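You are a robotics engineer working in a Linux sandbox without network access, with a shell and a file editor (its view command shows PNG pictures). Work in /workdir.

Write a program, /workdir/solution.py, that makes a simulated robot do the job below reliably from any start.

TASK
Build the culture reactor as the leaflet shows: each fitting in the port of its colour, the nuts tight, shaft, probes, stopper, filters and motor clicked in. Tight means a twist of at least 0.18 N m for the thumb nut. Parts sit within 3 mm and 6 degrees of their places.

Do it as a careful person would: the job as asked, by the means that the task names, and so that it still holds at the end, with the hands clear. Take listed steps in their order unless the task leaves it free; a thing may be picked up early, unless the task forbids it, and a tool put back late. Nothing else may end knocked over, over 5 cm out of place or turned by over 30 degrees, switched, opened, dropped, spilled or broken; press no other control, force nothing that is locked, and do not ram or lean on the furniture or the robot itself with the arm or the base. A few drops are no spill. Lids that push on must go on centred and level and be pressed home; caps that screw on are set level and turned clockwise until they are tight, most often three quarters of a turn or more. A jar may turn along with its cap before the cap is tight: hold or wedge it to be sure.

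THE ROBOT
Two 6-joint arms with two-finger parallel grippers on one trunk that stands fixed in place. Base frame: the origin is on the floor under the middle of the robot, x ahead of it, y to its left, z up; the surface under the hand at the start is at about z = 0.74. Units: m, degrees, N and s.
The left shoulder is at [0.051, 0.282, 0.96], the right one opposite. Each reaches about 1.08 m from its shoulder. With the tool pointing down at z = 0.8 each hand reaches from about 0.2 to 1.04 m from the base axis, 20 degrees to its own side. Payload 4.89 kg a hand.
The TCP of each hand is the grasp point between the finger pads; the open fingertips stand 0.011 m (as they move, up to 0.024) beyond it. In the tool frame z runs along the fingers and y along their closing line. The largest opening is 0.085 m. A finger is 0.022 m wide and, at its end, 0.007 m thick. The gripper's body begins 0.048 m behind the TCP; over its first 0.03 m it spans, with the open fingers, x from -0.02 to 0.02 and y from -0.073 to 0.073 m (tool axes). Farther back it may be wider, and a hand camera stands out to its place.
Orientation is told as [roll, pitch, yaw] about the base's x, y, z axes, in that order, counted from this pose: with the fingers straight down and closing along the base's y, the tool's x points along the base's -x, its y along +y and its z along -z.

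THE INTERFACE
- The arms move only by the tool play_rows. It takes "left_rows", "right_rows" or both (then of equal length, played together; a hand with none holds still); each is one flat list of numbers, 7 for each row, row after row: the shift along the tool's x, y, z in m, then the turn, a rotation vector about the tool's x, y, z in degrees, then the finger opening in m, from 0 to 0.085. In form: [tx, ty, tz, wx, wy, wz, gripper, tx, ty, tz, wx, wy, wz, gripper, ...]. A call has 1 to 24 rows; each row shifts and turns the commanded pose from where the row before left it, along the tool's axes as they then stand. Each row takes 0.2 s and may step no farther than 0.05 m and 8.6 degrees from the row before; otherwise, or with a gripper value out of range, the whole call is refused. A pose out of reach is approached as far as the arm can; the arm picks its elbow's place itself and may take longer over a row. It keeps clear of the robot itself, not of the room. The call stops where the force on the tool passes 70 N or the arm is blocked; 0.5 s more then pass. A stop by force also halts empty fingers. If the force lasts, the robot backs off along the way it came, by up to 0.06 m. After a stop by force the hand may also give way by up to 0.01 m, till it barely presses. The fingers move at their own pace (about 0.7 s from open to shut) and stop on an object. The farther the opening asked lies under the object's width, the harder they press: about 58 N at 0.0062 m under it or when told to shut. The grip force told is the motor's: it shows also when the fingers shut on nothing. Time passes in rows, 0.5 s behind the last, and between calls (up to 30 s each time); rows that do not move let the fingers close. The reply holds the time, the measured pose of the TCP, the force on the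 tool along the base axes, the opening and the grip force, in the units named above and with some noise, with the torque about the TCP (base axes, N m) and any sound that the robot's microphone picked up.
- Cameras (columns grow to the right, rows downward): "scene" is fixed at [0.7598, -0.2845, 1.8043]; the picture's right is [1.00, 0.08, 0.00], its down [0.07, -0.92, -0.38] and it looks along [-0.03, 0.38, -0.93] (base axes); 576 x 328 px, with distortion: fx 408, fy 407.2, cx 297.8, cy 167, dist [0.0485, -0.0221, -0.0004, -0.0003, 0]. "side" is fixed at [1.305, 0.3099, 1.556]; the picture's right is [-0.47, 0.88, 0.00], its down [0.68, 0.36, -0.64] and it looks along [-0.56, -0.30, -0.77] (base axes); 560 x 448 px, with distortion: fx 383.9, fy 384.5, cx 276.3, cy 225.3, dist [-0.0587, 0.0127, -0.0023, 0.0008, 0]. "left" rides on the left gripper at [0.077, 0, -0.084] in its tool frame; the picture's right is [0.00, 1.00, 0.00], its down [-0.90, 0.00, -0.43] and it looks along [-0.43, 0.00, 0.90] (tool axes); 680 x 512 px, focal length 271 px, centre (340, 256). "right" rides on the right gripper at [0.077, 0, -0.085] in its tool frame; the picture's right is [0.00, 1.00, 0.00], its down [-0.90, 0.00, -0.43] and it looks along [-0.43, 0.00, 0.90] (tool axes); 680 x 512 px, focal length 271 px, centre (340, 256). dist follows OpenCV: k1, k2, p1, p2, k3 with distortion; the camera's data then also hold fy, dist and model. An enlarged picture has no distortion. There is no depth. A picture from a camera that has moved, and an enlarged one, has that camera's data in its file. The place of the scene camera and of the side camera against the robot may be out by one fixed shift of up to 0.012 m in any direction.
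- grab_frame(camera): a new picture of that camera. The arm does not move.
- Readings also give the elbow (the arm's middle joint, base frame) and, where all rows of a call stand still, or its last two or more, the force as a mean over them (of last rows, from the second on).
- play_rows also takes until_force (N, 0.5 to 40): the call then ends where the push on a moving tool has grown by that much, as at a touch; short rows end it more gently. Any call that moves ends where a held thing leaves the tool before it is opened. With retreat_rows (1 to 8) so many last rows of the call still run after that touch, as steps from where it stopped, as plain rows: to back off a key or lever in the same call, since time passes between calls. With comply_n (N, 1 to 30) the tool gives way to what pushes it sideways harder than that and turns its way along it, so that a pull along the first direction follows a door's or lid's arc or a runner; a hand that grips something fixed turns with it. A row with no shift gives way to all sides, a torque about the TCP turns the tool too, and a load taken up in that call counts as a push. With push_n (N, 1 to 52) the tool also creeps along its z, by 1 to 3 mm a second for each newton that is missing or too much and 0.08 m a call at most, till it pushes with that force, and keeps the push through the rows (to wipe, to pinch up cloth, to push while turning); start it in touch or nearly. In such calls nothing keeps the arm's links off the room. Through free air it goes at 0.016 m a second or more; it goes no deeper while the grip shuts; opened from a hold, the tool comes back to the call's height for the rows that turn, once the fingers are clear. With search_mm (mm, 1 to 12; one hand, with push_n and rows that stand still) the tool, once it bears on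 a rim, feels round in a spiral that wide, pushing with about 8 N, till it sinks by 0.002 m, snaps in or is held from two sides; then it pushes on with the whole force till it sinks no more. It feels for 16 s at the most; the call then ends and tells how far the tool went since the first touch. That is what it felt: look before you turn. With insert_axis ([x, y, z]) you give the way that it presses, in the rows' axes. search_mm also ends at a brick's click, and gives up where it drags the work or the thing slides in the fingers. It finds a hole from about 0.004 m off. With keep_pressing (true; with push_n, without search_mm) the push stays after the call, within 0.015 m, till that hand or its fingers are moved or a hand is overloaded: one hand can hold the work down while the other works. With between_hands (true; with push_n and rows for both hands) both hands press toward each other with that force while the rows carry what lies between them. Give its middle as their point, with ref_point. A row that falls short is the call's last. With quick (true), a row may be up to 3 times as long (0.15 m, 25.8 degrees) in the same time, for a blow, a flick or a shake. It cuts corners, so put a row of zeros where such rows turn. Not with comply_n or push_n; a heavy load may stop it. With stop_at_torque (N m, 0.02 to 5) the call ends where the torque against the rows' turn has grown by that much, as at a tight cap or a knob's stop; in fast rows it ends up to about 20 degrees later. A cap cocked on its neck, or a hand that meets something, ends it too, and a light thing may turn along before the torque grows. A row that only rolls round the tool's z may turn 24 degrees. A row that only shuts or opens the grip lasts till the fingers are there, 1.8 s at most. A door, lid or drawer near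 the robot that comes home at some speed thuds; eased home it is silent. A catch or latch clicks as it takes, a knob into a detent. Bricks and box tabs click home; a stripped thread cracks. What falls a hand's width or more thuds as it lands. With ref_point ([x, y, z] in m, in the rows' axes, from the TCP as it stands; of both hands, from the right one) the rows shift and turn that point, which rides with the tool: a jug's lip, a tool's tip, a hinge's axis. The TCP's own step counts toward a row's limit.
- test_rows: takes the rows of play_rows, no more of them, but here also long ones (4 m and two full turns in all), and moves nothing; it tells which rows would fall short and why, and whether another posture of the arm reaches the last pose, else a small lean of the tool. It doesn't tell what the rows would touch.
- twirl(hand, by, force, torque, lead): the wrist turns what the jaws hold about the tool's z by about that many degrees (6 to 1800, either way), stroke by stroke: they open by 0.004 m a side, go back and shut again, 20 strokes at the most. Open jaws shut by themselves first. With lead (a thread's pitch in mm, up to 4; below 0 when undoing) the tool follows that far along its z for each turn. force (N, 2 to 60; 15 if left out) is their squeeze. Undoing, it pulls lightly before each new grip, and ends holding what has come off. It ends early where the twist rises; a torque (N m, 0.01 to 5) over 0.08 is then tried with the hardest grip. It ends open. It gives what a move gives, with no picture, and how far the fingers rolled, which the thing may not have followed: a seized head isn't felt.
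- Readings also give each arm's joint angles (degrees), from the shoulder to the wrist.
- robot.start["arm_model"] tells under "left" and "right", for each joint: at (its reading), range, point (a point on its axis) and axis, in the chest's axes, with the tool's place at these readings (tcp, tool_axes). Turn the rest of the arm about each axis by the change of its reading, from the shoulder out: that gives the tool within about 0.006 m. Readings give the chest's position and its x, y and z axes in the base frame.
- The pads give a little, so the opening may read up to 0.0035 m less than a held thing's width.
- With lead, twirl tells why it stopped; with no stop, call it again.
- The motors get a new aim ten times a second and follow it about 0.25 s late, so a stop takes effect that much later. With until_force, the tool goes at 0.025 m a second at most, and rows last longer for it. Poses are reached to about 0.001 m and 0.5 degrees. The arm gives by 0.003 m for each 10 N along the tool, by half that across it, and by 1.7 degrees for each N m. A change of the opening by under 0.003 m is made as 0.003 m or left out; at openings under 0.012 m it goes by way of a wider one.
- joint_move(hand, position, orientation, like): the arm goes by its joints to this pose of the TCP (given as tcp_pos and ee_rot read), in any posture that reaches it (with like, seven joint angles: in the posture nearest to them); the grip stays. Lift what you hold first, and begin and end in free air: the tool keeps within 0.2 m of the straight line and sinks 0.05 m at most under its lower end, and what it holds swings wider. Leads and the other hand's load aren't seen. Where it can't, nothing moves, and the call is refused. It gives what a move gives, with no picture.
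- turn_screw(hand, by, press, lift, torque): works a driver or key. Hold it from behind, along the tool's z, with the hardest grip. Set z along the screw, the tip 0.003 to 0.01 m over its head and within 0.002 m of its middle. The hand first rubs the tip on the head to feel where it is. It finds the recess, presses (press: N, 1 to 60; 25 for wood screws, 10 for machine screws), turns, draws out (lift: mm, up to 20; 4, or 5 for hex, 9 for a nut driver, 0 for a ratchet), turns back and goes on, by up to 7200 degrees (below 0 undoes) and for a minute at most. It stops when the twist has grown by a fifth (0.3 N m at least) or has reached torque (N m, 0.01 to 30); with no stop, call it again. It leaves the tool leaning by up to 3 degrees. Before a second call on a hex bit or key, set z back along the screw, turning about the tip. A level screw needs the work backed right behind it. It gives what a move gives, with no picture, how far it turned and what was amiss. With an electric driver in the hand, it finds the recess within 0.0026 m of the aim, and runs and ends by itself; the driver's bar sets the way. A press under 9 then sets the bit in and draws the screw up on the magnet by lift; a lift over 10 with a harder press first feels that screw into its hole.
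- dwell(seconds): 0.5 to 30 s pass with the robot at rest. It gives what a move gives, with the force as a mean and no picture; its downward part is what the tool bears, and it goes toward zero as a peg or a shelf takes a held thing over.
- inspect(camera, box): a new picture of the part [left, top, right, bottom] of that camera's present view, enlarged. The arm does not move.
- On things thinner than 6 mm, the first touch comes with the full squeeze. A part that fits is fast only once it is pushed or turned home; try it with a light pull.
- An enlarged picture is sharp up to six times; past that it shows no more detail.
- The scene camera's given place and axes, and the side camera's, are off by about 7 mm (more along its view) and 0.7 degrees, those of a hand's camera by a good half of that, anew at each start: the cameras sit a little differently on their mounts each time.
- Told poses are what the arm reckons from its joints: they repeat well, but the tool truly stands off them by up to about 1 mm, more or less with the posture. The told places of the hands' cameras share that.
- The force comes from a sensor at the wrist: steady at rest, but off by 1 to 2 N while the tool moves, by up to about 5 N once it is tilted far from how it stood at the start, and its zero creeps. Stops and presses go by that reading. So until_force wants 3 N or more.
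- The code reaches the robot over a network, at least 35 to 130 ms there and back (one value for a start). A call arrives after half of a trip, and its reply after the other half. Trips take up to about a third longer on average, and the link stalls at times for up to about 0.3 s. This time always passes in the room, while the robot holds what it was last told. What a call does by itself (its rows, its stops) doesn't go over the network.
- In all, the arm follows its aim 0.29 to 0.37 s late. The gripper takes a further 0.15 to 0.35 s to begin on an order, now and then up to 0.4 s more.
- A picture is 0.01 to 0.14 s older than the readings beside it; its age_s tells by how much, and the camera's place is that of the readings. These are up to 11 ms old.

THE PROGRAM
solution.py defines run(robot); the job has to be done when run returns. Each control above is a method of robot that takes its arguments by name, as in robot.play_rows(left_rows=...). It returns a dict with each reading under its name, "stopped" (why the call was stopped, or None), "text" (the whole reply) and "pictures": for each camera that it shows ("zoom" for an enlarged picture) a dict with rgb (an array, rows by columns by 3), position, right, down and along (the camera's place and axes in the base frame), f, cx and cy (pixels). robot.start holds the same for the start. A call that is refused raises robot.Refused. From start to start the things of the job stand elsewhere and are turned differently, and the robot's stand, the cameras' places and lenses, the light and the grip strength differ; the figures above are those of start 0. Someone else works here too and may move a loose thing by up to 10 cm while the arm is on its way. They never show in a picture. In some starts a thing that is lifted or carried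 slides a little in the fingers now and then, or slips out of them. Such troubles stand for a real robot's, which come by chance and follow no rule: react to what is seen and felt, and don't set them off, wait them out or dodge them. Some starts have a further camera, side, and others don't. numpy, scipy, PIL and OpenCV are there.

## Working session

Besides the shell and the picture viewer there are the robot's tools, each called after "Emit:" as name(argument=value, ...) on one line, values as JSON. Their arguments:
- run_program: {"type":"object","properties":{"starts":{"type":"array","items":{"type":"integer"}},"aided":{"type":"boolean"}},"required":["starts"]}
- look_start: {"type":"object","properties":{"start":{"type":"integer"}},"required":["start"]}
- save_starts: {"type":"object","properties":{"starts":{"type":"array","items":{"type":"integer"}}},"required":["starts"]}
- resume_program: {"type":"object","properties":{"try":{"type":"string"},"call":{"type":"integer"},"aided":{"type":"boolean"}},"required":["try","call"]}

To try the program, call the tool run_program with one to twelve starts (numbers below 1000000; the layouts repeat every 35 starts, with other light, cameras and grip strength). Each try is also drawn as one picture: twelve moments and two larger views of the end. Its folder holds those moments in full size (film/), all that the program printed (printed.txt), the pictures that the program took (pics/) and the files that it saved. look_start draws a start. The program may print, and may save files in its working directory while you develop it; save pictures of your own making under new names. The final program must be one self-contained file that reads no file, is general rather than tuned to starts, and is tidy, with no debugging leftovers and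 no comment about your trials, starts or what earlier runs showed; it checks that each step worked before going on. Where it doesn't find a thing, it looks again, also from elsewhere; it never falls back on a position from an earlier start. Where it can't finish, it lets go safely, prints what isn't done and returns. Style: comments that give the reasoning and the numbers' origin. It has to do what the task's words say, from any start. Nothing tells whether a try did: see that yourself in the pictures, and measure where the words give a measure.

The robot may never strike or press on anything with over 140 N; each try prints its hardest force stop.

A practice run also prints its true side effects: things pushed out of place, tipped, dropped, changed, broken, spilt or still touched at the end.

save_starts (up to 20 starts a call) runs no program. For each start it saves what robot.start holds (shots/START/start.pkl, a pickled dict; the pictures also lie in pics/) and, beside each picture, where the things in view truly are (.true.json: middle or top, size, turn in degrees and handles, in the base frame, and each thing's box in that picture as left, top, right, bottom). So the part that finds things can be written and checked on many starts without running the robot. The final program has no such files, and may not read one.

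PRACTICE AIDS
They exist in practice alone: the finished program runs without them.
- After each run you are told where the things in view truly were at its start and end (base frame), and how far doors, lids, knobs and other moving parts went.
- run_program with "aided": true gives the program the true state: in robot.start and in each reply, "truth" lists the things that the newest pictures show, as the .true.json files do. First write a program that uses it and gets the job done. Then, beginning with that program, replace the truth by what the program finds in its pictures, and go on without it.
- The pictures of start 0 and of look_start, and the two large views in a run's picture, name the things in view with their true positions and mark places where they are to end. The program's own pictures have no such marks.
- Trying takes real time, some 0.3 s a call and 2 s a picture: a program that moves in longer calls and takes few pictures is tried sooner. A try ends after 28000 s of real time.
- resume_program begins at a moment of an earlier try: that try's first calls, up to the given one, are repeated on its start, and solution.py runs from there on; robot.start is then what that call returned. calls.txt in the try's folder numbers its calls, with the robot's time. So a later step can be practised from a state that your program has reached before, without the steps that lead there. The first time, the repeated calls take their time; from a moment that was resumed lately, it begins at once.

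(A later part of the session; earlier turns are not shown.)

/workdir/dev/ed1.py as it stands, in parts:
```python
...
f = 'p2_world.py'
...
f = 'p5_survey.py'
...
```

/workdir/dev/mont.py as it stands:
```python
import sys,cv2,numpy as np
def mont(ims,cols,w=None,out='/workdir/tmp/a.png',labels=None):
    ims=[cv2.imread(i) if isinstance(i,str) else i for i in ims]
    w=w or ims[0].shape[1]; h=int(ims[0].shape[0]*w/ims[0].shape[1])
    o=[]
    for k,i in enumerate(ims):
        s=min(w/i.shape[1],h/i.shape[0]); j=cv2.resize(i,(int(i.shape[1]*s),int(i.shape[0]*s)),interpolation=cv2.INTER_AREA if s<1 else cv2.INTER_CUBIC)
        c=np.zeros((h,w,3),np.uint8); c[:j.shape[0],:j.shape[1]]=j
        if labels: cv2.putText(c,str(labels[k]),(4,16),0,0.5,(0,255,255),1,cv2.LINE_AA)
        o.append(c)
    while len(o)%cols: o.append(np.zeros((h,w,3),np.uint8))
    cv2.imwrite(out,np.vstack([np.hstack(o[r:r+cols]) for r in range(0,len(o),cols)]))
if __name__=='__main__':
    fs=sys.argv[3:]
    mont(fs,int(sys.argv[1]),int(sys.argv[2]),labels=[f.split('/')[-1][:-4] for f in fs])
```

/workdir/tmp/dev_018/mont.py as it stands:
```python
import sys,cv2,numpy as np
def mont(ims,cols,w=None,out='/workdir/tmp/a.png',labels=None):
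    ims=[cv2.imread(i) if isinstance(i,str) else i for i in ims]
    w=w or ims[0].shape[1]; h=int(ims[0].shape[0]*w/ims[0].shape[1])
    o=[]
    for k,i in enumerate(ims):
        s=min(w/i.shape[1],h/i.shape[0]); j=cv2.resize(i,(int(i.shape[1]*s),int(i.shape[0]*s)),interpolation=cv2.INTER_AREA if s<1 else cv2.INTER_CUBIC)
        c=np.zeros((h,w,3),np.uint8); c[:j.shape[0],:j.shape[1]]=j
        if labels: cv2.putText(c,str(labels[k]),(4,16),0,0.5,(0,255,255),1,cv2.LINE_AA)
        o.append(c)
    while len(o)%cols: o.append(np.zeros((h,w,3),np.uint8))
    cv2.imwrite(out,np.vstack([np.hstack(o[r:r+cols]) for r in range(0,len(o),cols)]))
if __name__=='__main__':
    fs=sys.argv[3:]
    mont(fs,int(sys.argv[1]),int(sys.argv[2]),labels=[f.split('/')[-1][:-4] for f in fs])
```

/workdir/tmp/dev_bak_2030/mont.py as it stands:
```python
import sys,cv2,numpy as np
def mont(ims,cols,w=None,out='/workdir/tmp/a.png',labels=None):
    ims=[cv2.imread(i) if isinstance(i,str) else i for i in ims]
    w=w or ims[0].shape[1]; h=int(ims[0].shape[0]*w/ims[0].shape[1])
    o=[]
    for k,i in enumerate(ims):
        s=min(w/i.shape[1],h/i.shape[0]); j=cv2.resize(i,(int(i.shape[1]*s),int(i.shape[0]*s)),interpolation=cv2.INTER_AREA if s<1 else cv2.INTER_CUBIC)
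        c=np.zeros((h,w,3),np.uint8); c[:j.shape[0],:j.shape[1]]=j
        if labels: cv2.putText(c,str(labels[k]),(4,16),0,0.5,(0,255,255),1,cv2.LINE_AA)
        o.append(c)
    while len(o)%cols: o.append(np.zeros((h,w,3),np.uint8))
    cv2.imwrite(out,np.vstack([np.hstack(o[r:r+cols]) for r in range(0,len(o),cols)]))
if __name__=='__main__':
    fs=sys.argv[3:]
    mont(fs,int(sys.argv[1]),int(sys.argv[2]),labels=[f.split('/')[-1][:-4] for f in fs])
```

View /workdir/runs/046_start220/film.png

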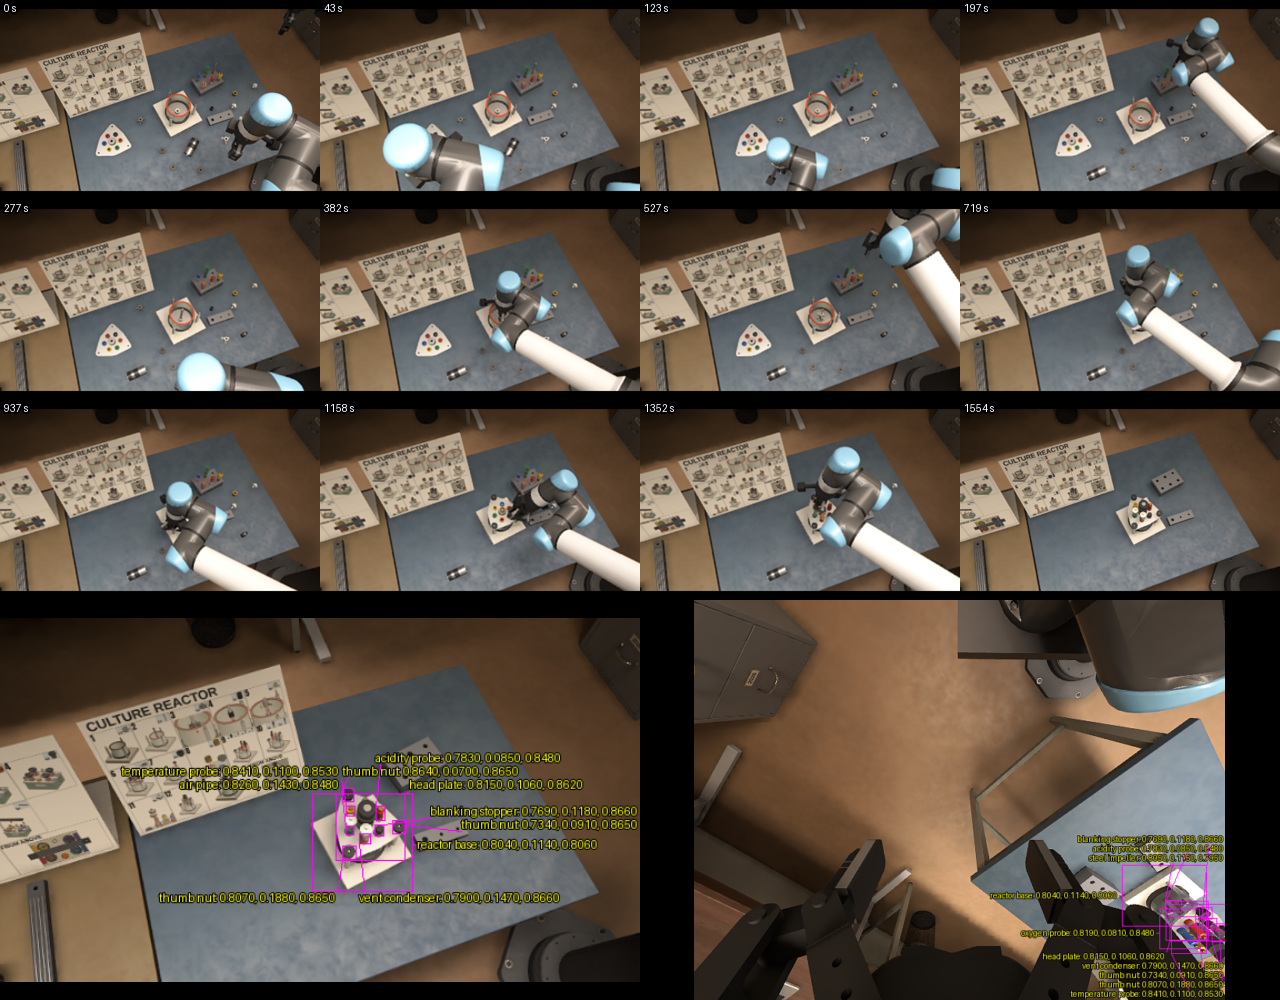

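```bash
cd /workdir/dev; cat p7_job.py
```

```text
from p6_hand import *


# ---------------------------------------------------------------- the whole job

# Points of the bench that the left hand looks at, with its yaw and lean; the right hand's are mirrored.
SURVEY = ((0.62, 0.38, 0, -8), (0.86, 0.45, 75, 0), (0.98, 0.36, 0, 14), (0.92, 0.10, -30, 14), (0.68, 0.08, -90, -8),
          (0.42, 0.08, -150, -8), (0.40, 0.30, -150, -8))
NEAR = 0.805  # from this distance to the base's middle, the arm works all three studs with the fingers down
ATTEMPTS, SEARCHES = 8, 9  # how many tries and how many surveys of the bench one step may take
CLICKS = ('stirrer shaft', 'blanking stopper', 'temperature probe', 'oxygen probe', 'acidity probe', 'filter', 'motor')
FITTINGS = {'blanking stopper': ('black', 14), 'temperature probe': ('yellow', 60), 'oxygen probe': ('blue', 70),
            'acidity probe': ('red', 70), 'vent condenser': ('orange', 40), 'air pipe': ('green', 75)}  # port, stem

# The leaflet's steps: the part, what it goes on, and its Seat. The lower rings are let go early,
# where the palm is still clear of the shaft's top, and slide down the rest.
STEPS = [('stirrer shaft', 'base', (0, 0, BEARING_FLOOR), 18, 0),
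         ('steel impeller', 'stirrer shaft', (0, 0, 18), 103, 26),
         ('spacer sleeve', 'stirrer shaft', (0, 0, 37), 84, 14),
         ('plastic impeller', 'stirrer shaft', (0, 0, 57), 64, 0),
         ('head plate', 'base', (0, 0, VESSEL_TOP), 38, 0),
         *[('thumb nut', 'base', (*round_about(STUD_CIRCLE, a), VESSEL_TOP + PLATE_TOP), 16, 6) for a in STUD_ANGLES],
         ('drive coupling', 'stirrer shaft', (0, 0, 107), 14, 0),
         *[(name, 'head plate', (*round_about(PORT_CIRCLE, PORTS[port]), COLLAR_TOP - stem), stem, 0)
           for name, (port, stem) in FITTINGS.items()],
         ('filter', 'vent condenser', (0, 0, 77), 9, 0),
         ('filter', 'air pipe', (0, 0, 112), 9, 0),
         ('motor', 'head plate', (0, 0, 13), 29, 0)]


class Job:
    def __init__(self, robot):
        self.robot, self.world = robot, World()
        self.hands = [Hand(robot, side, self.world) for side in ('left', 'right')]
        self.base, self.builder = self.world.one('base'), None
        self.ready = False  # whether the base is within reach and measured
        self.surveys, self.fitted = 0, []

    def use(self, hand):
        """Only one hand is over the bench at a time."""
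        for other in self.hands:
            if other is not hand:
                other.park()
        return hand

    def on_bench(self):
        """The small parts that lie about."""
        return [t for t in self.world.things if t.kind and not t.carrier and t.name not in BIG
                and not any(hand.held is t for hand in self.hands)]

    # ---- finding things

    def survey(self):
        """Pictures of the whole bench from 0.48 m above it, each time from somewhat different places."""
        views, aside = [], 0.06 * heading(135 * self.surveys) * (self.surveys > 0)
        self.surveys += 1
        for hand in sorted(self.hands, key=lambda hand: hand is (self.builder or self.hands[0])):
            for x, y, yaw, lean in SURVEY:
                point = aside + (x, y * hand.sign, TABLE)
                T = viewpoint(point, yaw * hand.sign, lean, 8, 0.48 / math.cos(math.radians(lean + 8)))
                if hand.linkage.reaches(T):
                    self.use(hand).go(T, grip=OPEN)
                    hand.move(still=1)
                    views.append(hand.picture([140, 0, 540, 301]))  # the part that is clear of the fingers
        return views

    def nearest_hand(self, point):
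        """The building hand, whose camera is known best, unless the point is far from it."""
        return self.use(min(self.hands, key=lambda hand: flat_distance(point, hand.linkage.foot) - 0.1 * (hand is self.builder)))

    def find_lost(self):
        world = self.world
        for again in range(3):
            if not any(thing.lost for thing in world.things):
                break
            self.ready &= not self.base.lost
            for thing in self.on_bench():  # as a last resort: one part may have been taken for another
                thing.lost |= again == 2
            views = self.survey()
            find_big_things(views, world)
            if self.builder:  # the reactor hides much from afar
                for yaw in (0, 90, 180, 270):
                    with contextlib.suppress(Trouble):
                        views.append(self.use(self.builder).peer(self.base, self.base.middle, 0.17, 0.38, yaw, 25))
            found = find_small_parts(views, world, self.on_bench())
            log('survey', [(t.name[:5], mm(t.middle[:2])) for t in world.things[1:] if t.name in BIG], 'LOST' * any(t.lost for t in world.things), [t.name for t in world.things if t.lost], views)  # dev
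            for thing in found if self.builder else ():  # what has fallen may lie in any way
                with contextlib.suppress(Trouble):
                    self.nearest_hand(thing.middle).examine(thing)
            places = Plan(views).clutter([t for t in world.things[1:] if not t.lost], world.shelves())
            log('clutter', mm(places[:8]))  # dev
            for _ in range(4):
                lost = [thing for thing in world.things if thing.lost and thing.name not in BIG]
                if lost and places:
                    with contextlib.suppress(Trouble):
                        self.nearest_hand(places[0]).scrutinise(lost, places[0])
                    places = [place for place in places if np.linalg.norm((place - places[0]) * (1, 1, 0.3)) > 0.02]

    def take_stock(self):
        for hand in self.hands:
            hand.rise(CRUISE + 0.01 - hand.aim[2, 3])
        self.find_lost()
        rack = self.world.one('rack')
        self.builder = min(self.hands, key=lambda hand: max(flat_distance(self.base.middle, hand.linkage.foot),
                                                            flat_distance(rack.middle, hand.linkage.foot) - 0.06))

    def measure_base(self, yaws):
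        """Measures the base; from several sides, also how the camera sits on its mount."""
        hand, (seen, others) = self.use(self.builder), self.world.whole(self.base)
        top = apply(seen.T, (0, 0, VESSEL_TOP * MM))
        outward = bearing(top - hand.linkage.foot)
        views = [hand.peer(self.base, top, 0.1, distance, outward + yaw, slant)
                 for yaw, (distance, slant) in zip(yaws, itertools.cycle([(0.19, 25), (0.28, 10)]))]
        seen.T = best_poses(seen, spins(seen.T, range(-12, 13, 2)), views, others, shift_grid(0.015, 1.5 * MM), 1.5 * MM)[0]
        if agreement(seen, views, others, tolerance=1.5 * MM)[0][0] < PRESENT:
            hand.miss(self.base, 'the base is not where it was')
        arms = [hand] if len(views) > 2 else []
        refine({seen: freedom(3 * MM, yaw=2)}, views, others, (2 * MM, *FINE, 0.3 * MM), arms)
        log('base', mm(seen.T[:3, 3]), '%.2f' % bearing(seen.T[:, 0]), dm(self.base.T, seen.T), 'agree %.2f %.2f' % (agreement(seen, views, others)[0][0], agreement(seen, views, others, tolerance=1.5 * MM)[0][0]), dm(np.eye(4), hand.camera_fix), *[(seen, v) for v in views])  # dev
        hand.calibrated |= bool(arms)
        self.world.move(self.base, seen.T)

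    # ---- making room

    def space(self, points, ignore):
        """How far each place on the bench is from the nearest thing or from the edge."""
        skins = np.concatenate([thing.skin[::3, :2] for thing in self.world.apart_from(*ignore)])
        return np.minimum(KDTree(skins).query(points[:, :2])[0], self.world.inside_bench(points) - 0.005)

    def free_spots(self, thing, ignore=()):
        """Places on the bench within reach of the building arm, those that are roomy and near the part first."""
        grid = np.mgrid[0.3:1:0.015, -0.5:0.6:0.015].reshape(2, -1).T
        grid = grid[[0.4 < flat_distance(point, self.builder.linkage.foot) < 0.89 for point in grid]]
        room = self.space(grid, [thing, *ignore]) - thing.shape.ball[1]
        merit = np.minimum(room, 0.08) - 0.1 * np.linalg.norm(grid - thing.middle[:2], axis=1)
        spots = []
        for k in np.argsort(-merit):
            if room[k] > 0.006 and all(flat_distance(grid[k], spot) > 0.05 for spot in spots):
                spots.append(grid[k])
        return spots[:16]

    def rack_seat(self, thing):
        return Seat(self.world.one('rack'), rack_place(thing.name), RACK_TOP - RACK_FLOOR)

    def placings(self, hand, thing, grasp, spot, tilts, new=lambda T: True):
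        """The seats on the spot in which the hand can set the part down with that grasp, its axis at one of the tilts."""
        kind, opening = thing.kind, thing.kind.width + RELEASE
        if spot is None:
            if hand.puts(thing, grasp, self.rack_seat(thing)) is not None:
                yield self.rack_seat(thing)
            return
        for tilt in tilts:
            for spin in np.array([90, 270][:2 if tilt else 1]) - bearing(grasp[:3, 1]):  # keeps the closing line level
                rest = kind.rest(tilt, spin)
                frames = np.array([standing(*spot, yaw=yaw) @ rest for yaw in ALL_ROUND])
                for frame in hand.stances(frames[list(map(new, frames))], grasp, opening, HOVER, thing):
                    yield Seat(None, frame)
                    if not tilt and not kind.keyed:
                        break

    def laying(self, hand, thing, grasp):
        """A seat on the bench in which the part is upright if it can stand, and else flat, or as nearly so as the
        grasp allows; it topples the rest of the way."""
        best, spots = 0 if thing.kind.stands else thing.kind.rests[0], self.free_spots(thing)[:8]
        tilts = sorted([best, *range(10, 180, 10)], key=lambda tilt: abs(tilt - best))
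        tilts = [tilt for tilt in tilts if abs(tilt - angle(grasp[:3, 2], -UP)) < 63]
        return next((seat for tilt in tilts for spot in spots for seat in self.placings(hand, thing, grasp, spot, [tilt])), None)

    def relocation(self, thing, suits, spots):
        """A hand, a grasp and a seat that suits, on one of the spots; the spot None is the part's hole in the rack."""
        def way(T):
            return tuple(np.round(3 * T[:3, 1 if thing.kind.keyed else 2]))
        takes, kind = {}, thing.kind
        tilts = [0] * bool(kind.stands) + kind.rests[:1] * (not kind.period)
        for hand in self.hands:  # with the fingers as nearly straight down as may be, a few for each lean
            every = sorted(hand.takes(thing), key=lambda grasp: round((thing.T @ grasp)[2, 2], 2))
            leans = itertools.groupby(every, lambda grasp: round(grasp[2, 2], 2))
            takes[hand] = [grasp for _, same in leans for grasp in itertools.islice(same, 2 if thing.kind.keyed else 3)]
        for spot in spots:
            tried = set()
            for hand in sorted(self.hands, key=lambda hand: hand is not self.builder):
                for grasp in takes[hand]:
                    for seat in self.placings(hand, thing, grasp, spot, tilts, lambda T: way(T) not in tried):
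                        if way(seat.T) not in tried and suits(seat.T):
                            return hand, grasp, seat
                        tried.add(way(seat.T))
        return None

    def relocate(self, thing, suits, spots=None):
        """Sets the part down in a pose that suits, if there is a way to."""
        spots = spots or [None] * (thing.name in RACK and not thing.carrier) + self.free_spots(thing)
        return self.transfer(thing, lambda: self.relocation(thing, suits, spots))

    def transfer(self, thing, plan):
        """Moves the part as the plan says, if that gives a hand, a grasp and a seat."""
        view = None
        for _ in range(3):  # the plan is made again once the hand that is to take the part has measured it
            found = plan()
            if not found:
                return False
            hand, grasp, seat = found
            if view and view.arm is hand:
                break
            view = self.use(hand).examine(thing)
        log('relocate', thing.name, hand.side, mm(seat.T[:2, 3]), 'lean %.0f' % angle(-grasp[:3, 2], UP), 'tilt %.0f to %.0f' % (thing.tilt, angle(seat.T[:3, 2], UP)))  # dev
        hand.pick(thing, grasp, view)
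        hand.release(seat, hand.place(seat))
        return True

    def rough_move(self, thing):
        """A hand, a grasp and a seat that get the part into the open and no less upright, pinched wherever it can be."""
        usual, best = KINDS[thing.name], (np.inf, None, None)
        hands = sorted(self.hands, key=lambda hand: flat_distance(thing.middle, hand.linkage.foot))
        for hand, thing.kind in itertools.product(hands, [usual, *usual.pinches]):
            # For a part that stands, the grasp most nearly along its axis; for one that lies, most nearly across it.
            takes = sorted(hand.takes(thing), key=lambda grasp: grasp[2, 2] if usual.stands else abs(grasp[2, 2]))
            for grasp in takes[:3]:
                seat = self.laying(hand, thing, grasp)
                amiss = abs(angle(seat.T[:3, 2], UP) - 90 * (not usual.stands)) if seat else np.inf
                best = min(best, (amiss, thing.kind, (hand, grasp, seat)), key=lambda option: option[0])
            if best[0] < 15:
                break
        thing.kind = best[1] or usual
        return best[2]

    def shift_roughly(self, thing):
        try:
            if not self.transfer(thing, lambda: self.rough_move(thing)):
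                return False
        finally:
            if not any(hand.held for hand in self.hands):
                thing.kind = KINDS[thing.name]
        self.nearest_hand(thing.middle).examine(thing)
        return True

    def dig_out(self, thing):
        """Takes away a part that stands close to the end of this one that is less hemmed in."""
        movable = [t for t in self.on_bench() + self.world.laden(self.world.one('rack'))[1:] if t is not thing]
        ends = apply(thing.T, np.array([[0.1], [0.9]]) * thing.kind.length * UP)
        end = min(ends, key=lambda end: sum(math.exp(-flat_distance(t.middle, end) / 0.03) for t in self.world.apart_from(thing)))
        near = sorted(movable, key=lambda t: flat_distance(t.middle, end))
        return any(self.shift_roughly(t) for t in near if flat_distance(t.middle, end) < 0.06)

    def put_down(self, hand, anyhow=False):
        """Puts the held part back in its hole in the rack or, failing that, on a free spot."""
        thing, grasp = hand.held, inverse(hand.hold)
        seats = self.placings(hand, thing, grasp, None, []) if thing.name in RACK and not (anyhow or thing.lost) else iter(())
        seat = next(seats, None) or self.laying(hand, thing, grasp)
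        if seat is None:
            raise Trouble(f'there is nowhere to put the {thing.name} down')
        log('put down', thing.name, mm(seat.T[:3, 3]))  # dev
        self.use(hand).release(seat, hand.place(seat))
        if thing.name in BIG and thing.tilt > 2:  # set down askew, the plate slides as it settles
            thing.lost = True

    def clear_away(self, thing, points):
        """Moves the part to where it is well away from all the points, if there is a way to."""
        tree = KDTree(points[:, :2])
        return self.relocate(thing, lambda T: tree.query(thing.moved(T).skin[:, :2])[0].min() > 0.04)

    def make_room(self, thing, suits):
        """Clears the spot with the fewest small parts on it, of those to which the part could then be moved."""
        small = [t for t in self.on_bench() if t is not thing]
        everything, radius = self.world.things, thing.shape.ball[1]

        def blockers(spot):
            return [t for t in small if flat_distance(t.middle, spot) < radius + t.shape.ball[1] + 0.01]
        for spot in sorted(self.free_spots(thing, small), key=lambda spot: len(blockers(spot))):
            self.world.things = self.world.apart_from(*blockers(spot))
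            found = self.relocation(thing, suits, [spot])
            self.world.things = everything
            if found and all(self.clear_away(t, shift_grid(radius, 0.01) + (*spot, 0)) for t in blockers(spot)):
                return self.relocate(thing, suits, [spot])
        return False

    def could(self, thing, seat, steepest):
        """A test of whether the building hand could take the part to the seat from a given pose."""
        def test(T):
            before, thing.T = thing.T, T
            grasp = self.builder.plan(thing, seat, steepest)
            thing.T = before
            return grasp is not None
        return test

    def base_near(self):
        """Whether the base is near enough, or has to do since the plate covers the wall by which it is slid."""
        covered = self.world.one('head plate').carrier is not None
        return covered or flat_distance(self.base.middle, self.builder.linkage.foot) < NEAR + 0.012

    def base_slide(self, stuck):
        """The shortest slide that brings the base within reach past the stuck parts, and the parts in its way."""
        base, foot, options = self.base, self.builder.linkage.foot, []
        if self.base_near():
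            return np.zeros(3), []
        things = [t for t in self.world.apart_from(base) if not t.carrier]
        skins = [apply(inverse(base.T), t.skin[::3])[:, :2] for t in things]
        for shift in shift_grid(0.22, 0.01):
            if NEAR - 0.04 < flat_distance(base.middle + shift, foot) < NEAR:
                way = np.linspace(0.2, 1, 5)[:, None, None] * (shift @ base.T[:3, :3])[:2]
                blockers = [t for t, skin in zip(things, skins) if within(skin - way, base.shape.box[:, :2], 0.012).any()]
                if all(t.kind and t not in stuck for t in blockers):
                    options.append((np.linalg.norm(shift) + 0.05 * len(blockers), shift, blockers))
        if not options:
            raise Trouble('there is no room to bring the base within reach')
        return min(options, key=lambda option: option[0])[1:]

    def cut_off(self, shift):
        """The loose parts that no hand could take once the base is slid so and the reactor has its full height."""
        self.world.things.append(Thing('reactor', base_shape().drum(20, 210, 55), shifted(self.base.T, shift)))
        parts = [t for t in self.on_bench() if all(next(hand.takes(t), None) is None for hand in self.hands)]
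        self.world.things.pop()
        return parts

    def set_up_base(self):
        """Brings the base within reach and measures it. First go the parts that lie in its way, and those that
        would end up out of reach behind it."""
        stuck = []
        for _ in range(12):
            shift, blockers = self.base_slide(stuck)
            way = np.concatenate([self.base.skin + k * shift for k in (0.5, 1)])
            if shift.any(): log('draw', mm(shift), [t.name for t in blockers])  # dev
            if blockers:
                if not self.clear_away(blockers[0], way) and not self.loosen(blockers[0]):
                    stuck.append(blockers[0])
                continue
            for thing in self.cut_off(shift):
                log('draw', 'cut off', thing.name)  # dev
                self.clear_away(thing, way)
            if shift.any():
                self.measure_base([0])
                self.builder.drag(self.base, shift)
            self.measure_base([0, 80, 150, -150, -80])
            self.ready = self.base_near()  # a slide may end early
            if self.ready:
                return
        raise Trouble('the base cannot be brought within reach')

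    def draw_plate_near(self, plate):
        """Pulls the plate, which no hand can lift from where it lies, as far toward an arm as its way is clear."""
        hand = min(self.hands, key=lambda hand: flat_distance(plate.middle, hand.linkage.foot))
        far = flat_distance(plate.middle, hand.linkage.foot)
        self.use(hand).examine(plate)
        for shift in sorted(shift_grid(0.1, 0.02), key=lambda shift: flat_distance(plate.middle + shift, hand.linkage.foot)):
            if flat_distance(plate.middle + shift, hand.linkage.foot) > far - 0.02:
                return
            way = raised(line(plate.T, shifted(plate.T, shift)), 0.01)
            if self.world.room(plate.shape, way, [plate]).min() > 0.01 and hand.pull(plate, shift):
                log('pulled', mm(shift))  # dev
                raise Trouble('the head plate had to be pulled nearer')

    def push_clear(self, thing):
        """Pushes a part that lies awkwardly toward where there is more room and an arm is nearer."""
        shifts = np.array([length * heading(way) for way in range(0, 360, 15) for length in (0.03, 0.06, 0.09, 0.13, 0.17)])
        ends = thing.middle + shifts
        far = np.min([np.linalg.norm((ends - hand.linkage.foot)[:, :2], axis=1) for hand in self.hands], 0)
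        merit = np.minimum(self.space(ends, [thing]), 0.08) - 0.15 * np.linalg.norm(shifts, axis=1) - np.maximum(far - 0.87, 0) / 2
        hindered = min(self.world.room(thing.shape, raised(thing.T[None], 3 * MM), [thing])[0], 0) - 2 * MM
        for k in np.argsort(-merit)[:60]:
            way = raised(line(thing.T, shifted(thing.T, shifts[k])), 3 * MM)
            if self.world.inside_bench(ends[k]) > 0.05 and self.world.room(thing.shape, way, [thing]).min() > hindered:
                for hand in self.hands:
                    if self.use(hand).shove(thing, shifts[k]):
                        hand.examine(thing)
                        return True
        return False

    def loosen(self, thing, lift=True):
        """Changes how an awkward part lies, or what lies round it. Tells whether anything could be done."""
        on_top = thing.foot[2] > TABLE + 0.03  # from there, a push would only drop it once more
        remedies = [self.dig_out, self.push_clear] if on_top else [self.push_clear, self.dig_out]
        remedies = [self.shift_roughly] * lift + remedies * (not thing.kind.keyed and not thing.carrier)
        return any(free(thing) for free in remedies)

    # ---- building

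    def fetch(self, thing, seat):
        """Gets the part into the building hand, in a grasp that serves for the seat."""
        hand = self.builder
        direct = self.could(thing, seat, thing.kind.lean)
        for remedy in range(9):
            if direct(thing.T):
                view = self.use(hand).examine(thing)
                grasp = hand.plan(thing, seat, thing.kind.lean)
                if grasp is not None:
                    log('pick', thing.name, 'lean %.0f' % angle(-grasp[:3, 2], UP), mm(grasp[:3, 3]))  # dev
                    return hand.pick(thing, grasp, view)
            if self.relocate(thing, direct) or self.make_room(thing, direct):
                continue
            if thing.kind.keyed:
                self.draw_plate_near(thing)
            # Failing that, it is first laid so that it can be stood up from there.
            stand = self.rack_seat(thing) if thing.name in RACK else Seat(None, standing(*self.free_spots(thing)[0]))
            standable = self.could(thing, stand, 60)
            if thing.tilt >= 25 and not thing.kind.period and not standable(thing.T) and self.relocate(thing, standable):
                continue
            if not self.loosen(thing, lift=remedy % 4 < 3):
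                break
        for hand in self.hands:
            hand.shunned.clear()
        thing.lost = not thing.carrier  # it may lie otherwise than thought
        raise Trouble(f'there is no way to bring the {thing.name} to its place')

    def fit_in(self, thing, seat):
        """Takes the step up from wherever it stands: the part loose, in the hand, or in its seat."""
        hand = self.builder
        if thing.carrier is seat.host:
            thing.T = seat.T
        else:
            if hand.held is not thing:
                self.fetch(thing, seat)
            spin = self.use(hand).place(seat)
            if thing.name in CLICKS and not hand.clicked() and angle(hand.aim[:3, 2], -UP) < 8:
                hand.push(28)  # with much more it would slide in the fingers
                log('  push', hand.force, hand.heard)  # dev
            hand.release(seat, spin)
        if thing.name in CLICKS and not hand.clicked():
            self.use(hand).press(thing)
        if thing.name == 'thumb nut':
            self.use(hand).tighten(thing)
        self.use(hand).confirm(thing, seat)
        # What has twice borne more than any push fit takes, and sits right, is home even if no click was heard.
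        if thing.name in CLICKS and not hand.clicked() and hand.worked.count(thing) < 2:
            raise Trouble(f'the {thing.name} did not click')
        self.fitted.append(thing)

    def look_in_seat(self, thing, seat):
        """What slipped over its seat may have dropped in, where it hardly shows from afar."""
        if self.ready and not self.base.lost:
            self.measure_base([0])  # or else it is the reactor that has moved
            thing.T, thing.carrier, thing.lost = seat.T, seat.host, False
            try:
                self.use(self.builder).confirm(thing, seat)
            except Trouble:
                thing.lost = thing.lost or thing.carrier is seat.host

    def choose(self, name):
        """The part of that name to go on with: one in the hand or on the reactor, else the nearest."""
        parts = [t for t in self.world.named(name) if t not in self.fitted and not t.lost]
        if not parts:
            raise Trouble(f'the {name} cannot be found')
        return min(parts, key=lambda t: (t is not self.builder.held, t.foot[2] < TABLE + 0.05,
                                         flat_distance(t.middle, self.builder.linkage.foot)))

    def step(self, name, host, at, depth, short):
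        seat, surveys = Seat(self.world.one(host), pose(np.array(at) * MM), depth, short), self.surveys
        self.builder.heard = ''
        for attempt in range(ATTEMPTS):
            if self.surveys >= surveys + SEARCHES:
                break
            try:
                for hand in self.hands:  # what has slid far is best seen on the bench, and the plate blocks the view
                    if hand.held and (hand.held.lost or hand.held.name in BIG and self.base.lost):
                        self.put_down(hand)
                for thing in self.world.named(name):
                    if thing.lost and (flat_distance(thing.middle, seat.mouth) < 0.03 or self.surveys > surveys + 2):
                        self.look_in_seat(thing, seat)
                self.find_lost()
                for hand in self.hands:  # a part in the hand gets one more try as it is held
                    if hand.held and (hand is not self.builder or hand.held.name != name or hand.misses > 1):
                        self.put_down(hand, anyhow=hand.misses > 2)
                if not self.ready or attempt == 3:
                    self.set_up_base()
                return self.fit_in(self.choose(name), seat)
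            except Exception as trouble:  # whatever it was, a new look and another attempt beat stopping half way
                print(f'{name}, attempt {attempt + 1}: {trouble}')
                log('TROUBLE', trouble, *[__import__('traceback').format_exc()[-600:]] * (not isinstance(trouble, Trouble)))  # dev
        raise Trouble(f'the {name} could not be fitted')

    def stand_back(self):
        """Leaves the hands empty and clear of the bench."""
        for hand in self.hands:
            for _ in range(3):
                with contextlib.suppress(Trouble):
                    if hand.held:
                        self.put_down(hand)
                    hand.park()

    def stages(self):  # dev
        return [self.take_stock, *[functools.partial(self.step, *step) for step in STEPS]]  # dev


def run(robot):
    job = Job(robot)
    try:
        job.take_stock()
        for step in STEPS:
            job.step(*step)
        print('The reactor is built.')
    except Trouble as trouble:
        print(f'Stopped: {trouble}. Not fitted:', ', '.join(step[0] for step in STEPS[len(job.fitted):]))
    job.stand_back()
```

```bash
cd /workdir/dev; cat > t63.py <<'E'
import sys,glob,cv2,numpy as np
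from mont import mont
ims=[];lab=[]
for s in range(int(sys.argv[2]),int(sys.argv[3])+1):
    d=f'/workdir/runs/{sys.argv[1]}_start{s}'
    fs=sorted(glob.glob(d+'/pics/*.png'),key=lambda f:int(f.split('/')[-1].split('_')[0]))
    ims.append(fs[-1]);lab.append(f'{s} '+fs[-1].split('/')[-1])
mont(ims,4,400,labels=lab)
E
./py t63.py 046 212 223; tail -25 /workdir/runs/046_start212/calls.txt | cut -c1-220
```

```text
800 1368.0 s play_rows
801 1369.4 s play_rows
802 1370.3 s play_rows
803 1370.3 s inspect
804 1372.5 s play_rows
805 1373.9 s play_rows
806 1376.3 s play_rows
807 1377.8 s play_rows
808 1383.6 s play_rows
809 1384.5 s play_rows
810 1385.6 s play_rows
811 1386.6 s play_rows
812 1386.6 s inspect
813 1388.5 s play_rows
814 1388.5 s inspect
815 1390.3 s play_rows
816 1391.6 s play_rows
817 1393.8 s play_rows
818 1396.1 s play_rows
819 1397.0 s play_rows
820 1399.2 s play_rows
821 1400.7 s play_rows
822 1401.7 s play_rows
823 1401.7 s inspect
824 1406.9 s play_rows
```

View /workdir/tmp/a.png

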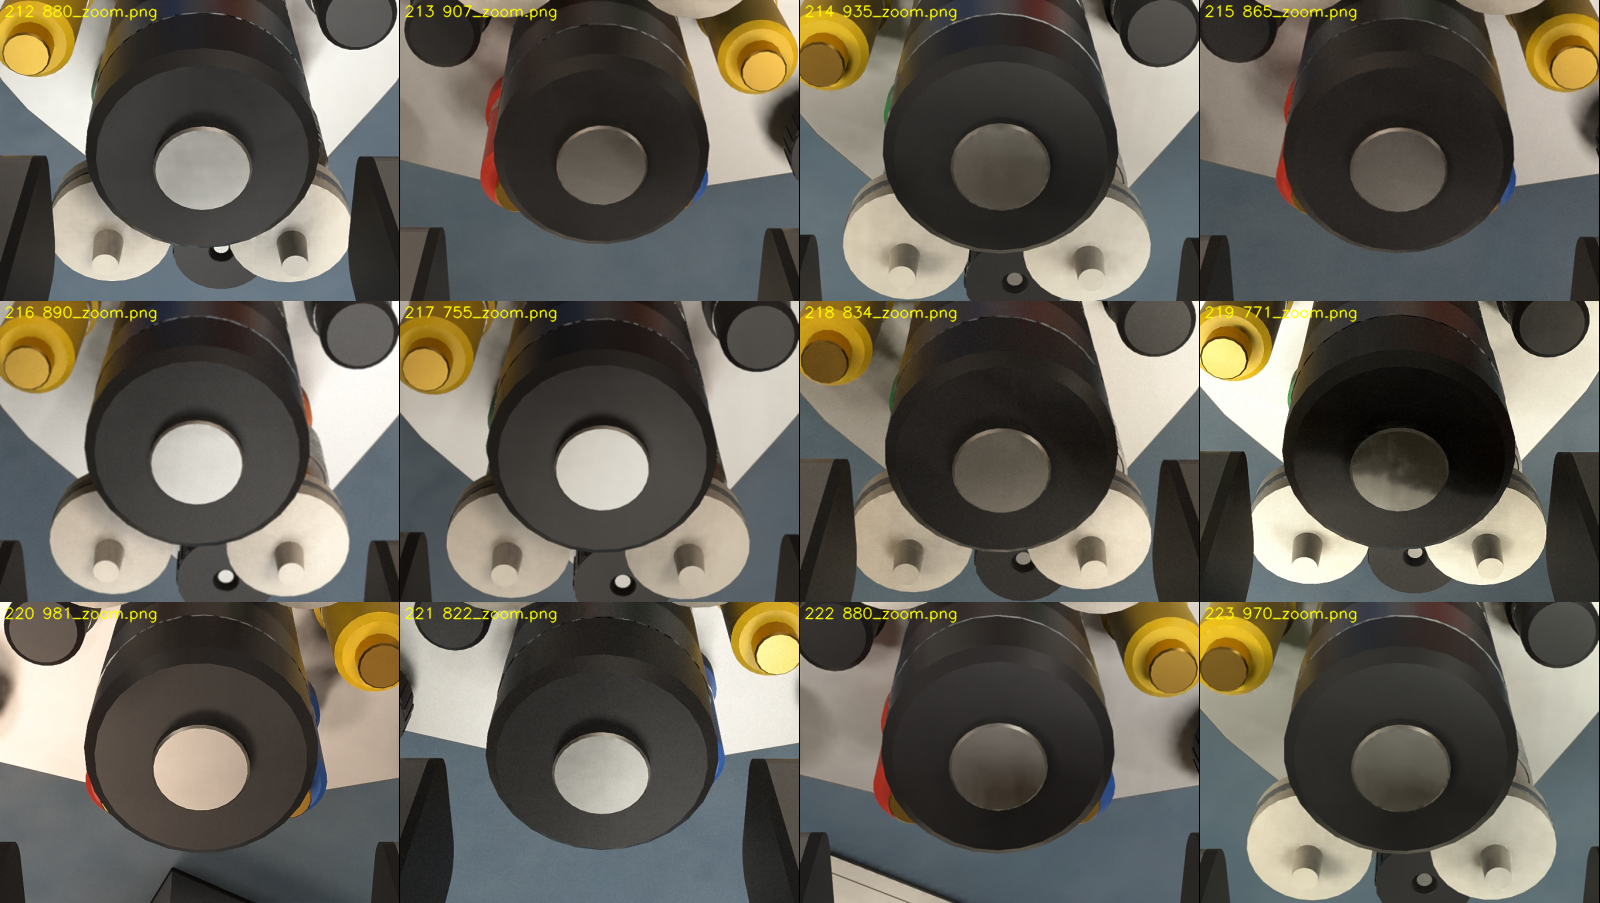

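```bash
cd /workdir/dev; cat > t64.py <<'E'
import sys,glob,cv2,numpy as np
from mont import mont
ims=[];lab=[]
for s in range(int(sys.argv[2]),int(sys.argv[3])+1):
    d=f'/workdir/runs/{sys.argv[1]}_start{s}'
    fs=sorted(glob.glob(d+'/film/*.png'))
    ims.append(fs[-1]);lab.append(f'{s} '+fs[-1].split('/')[-1])
print(cv2.imread(ims[0]).shape)
mont(ims,3,600,labels=lab)
E
./py t64.py 046 212 223
```

```text
(400, 640, 3)
```

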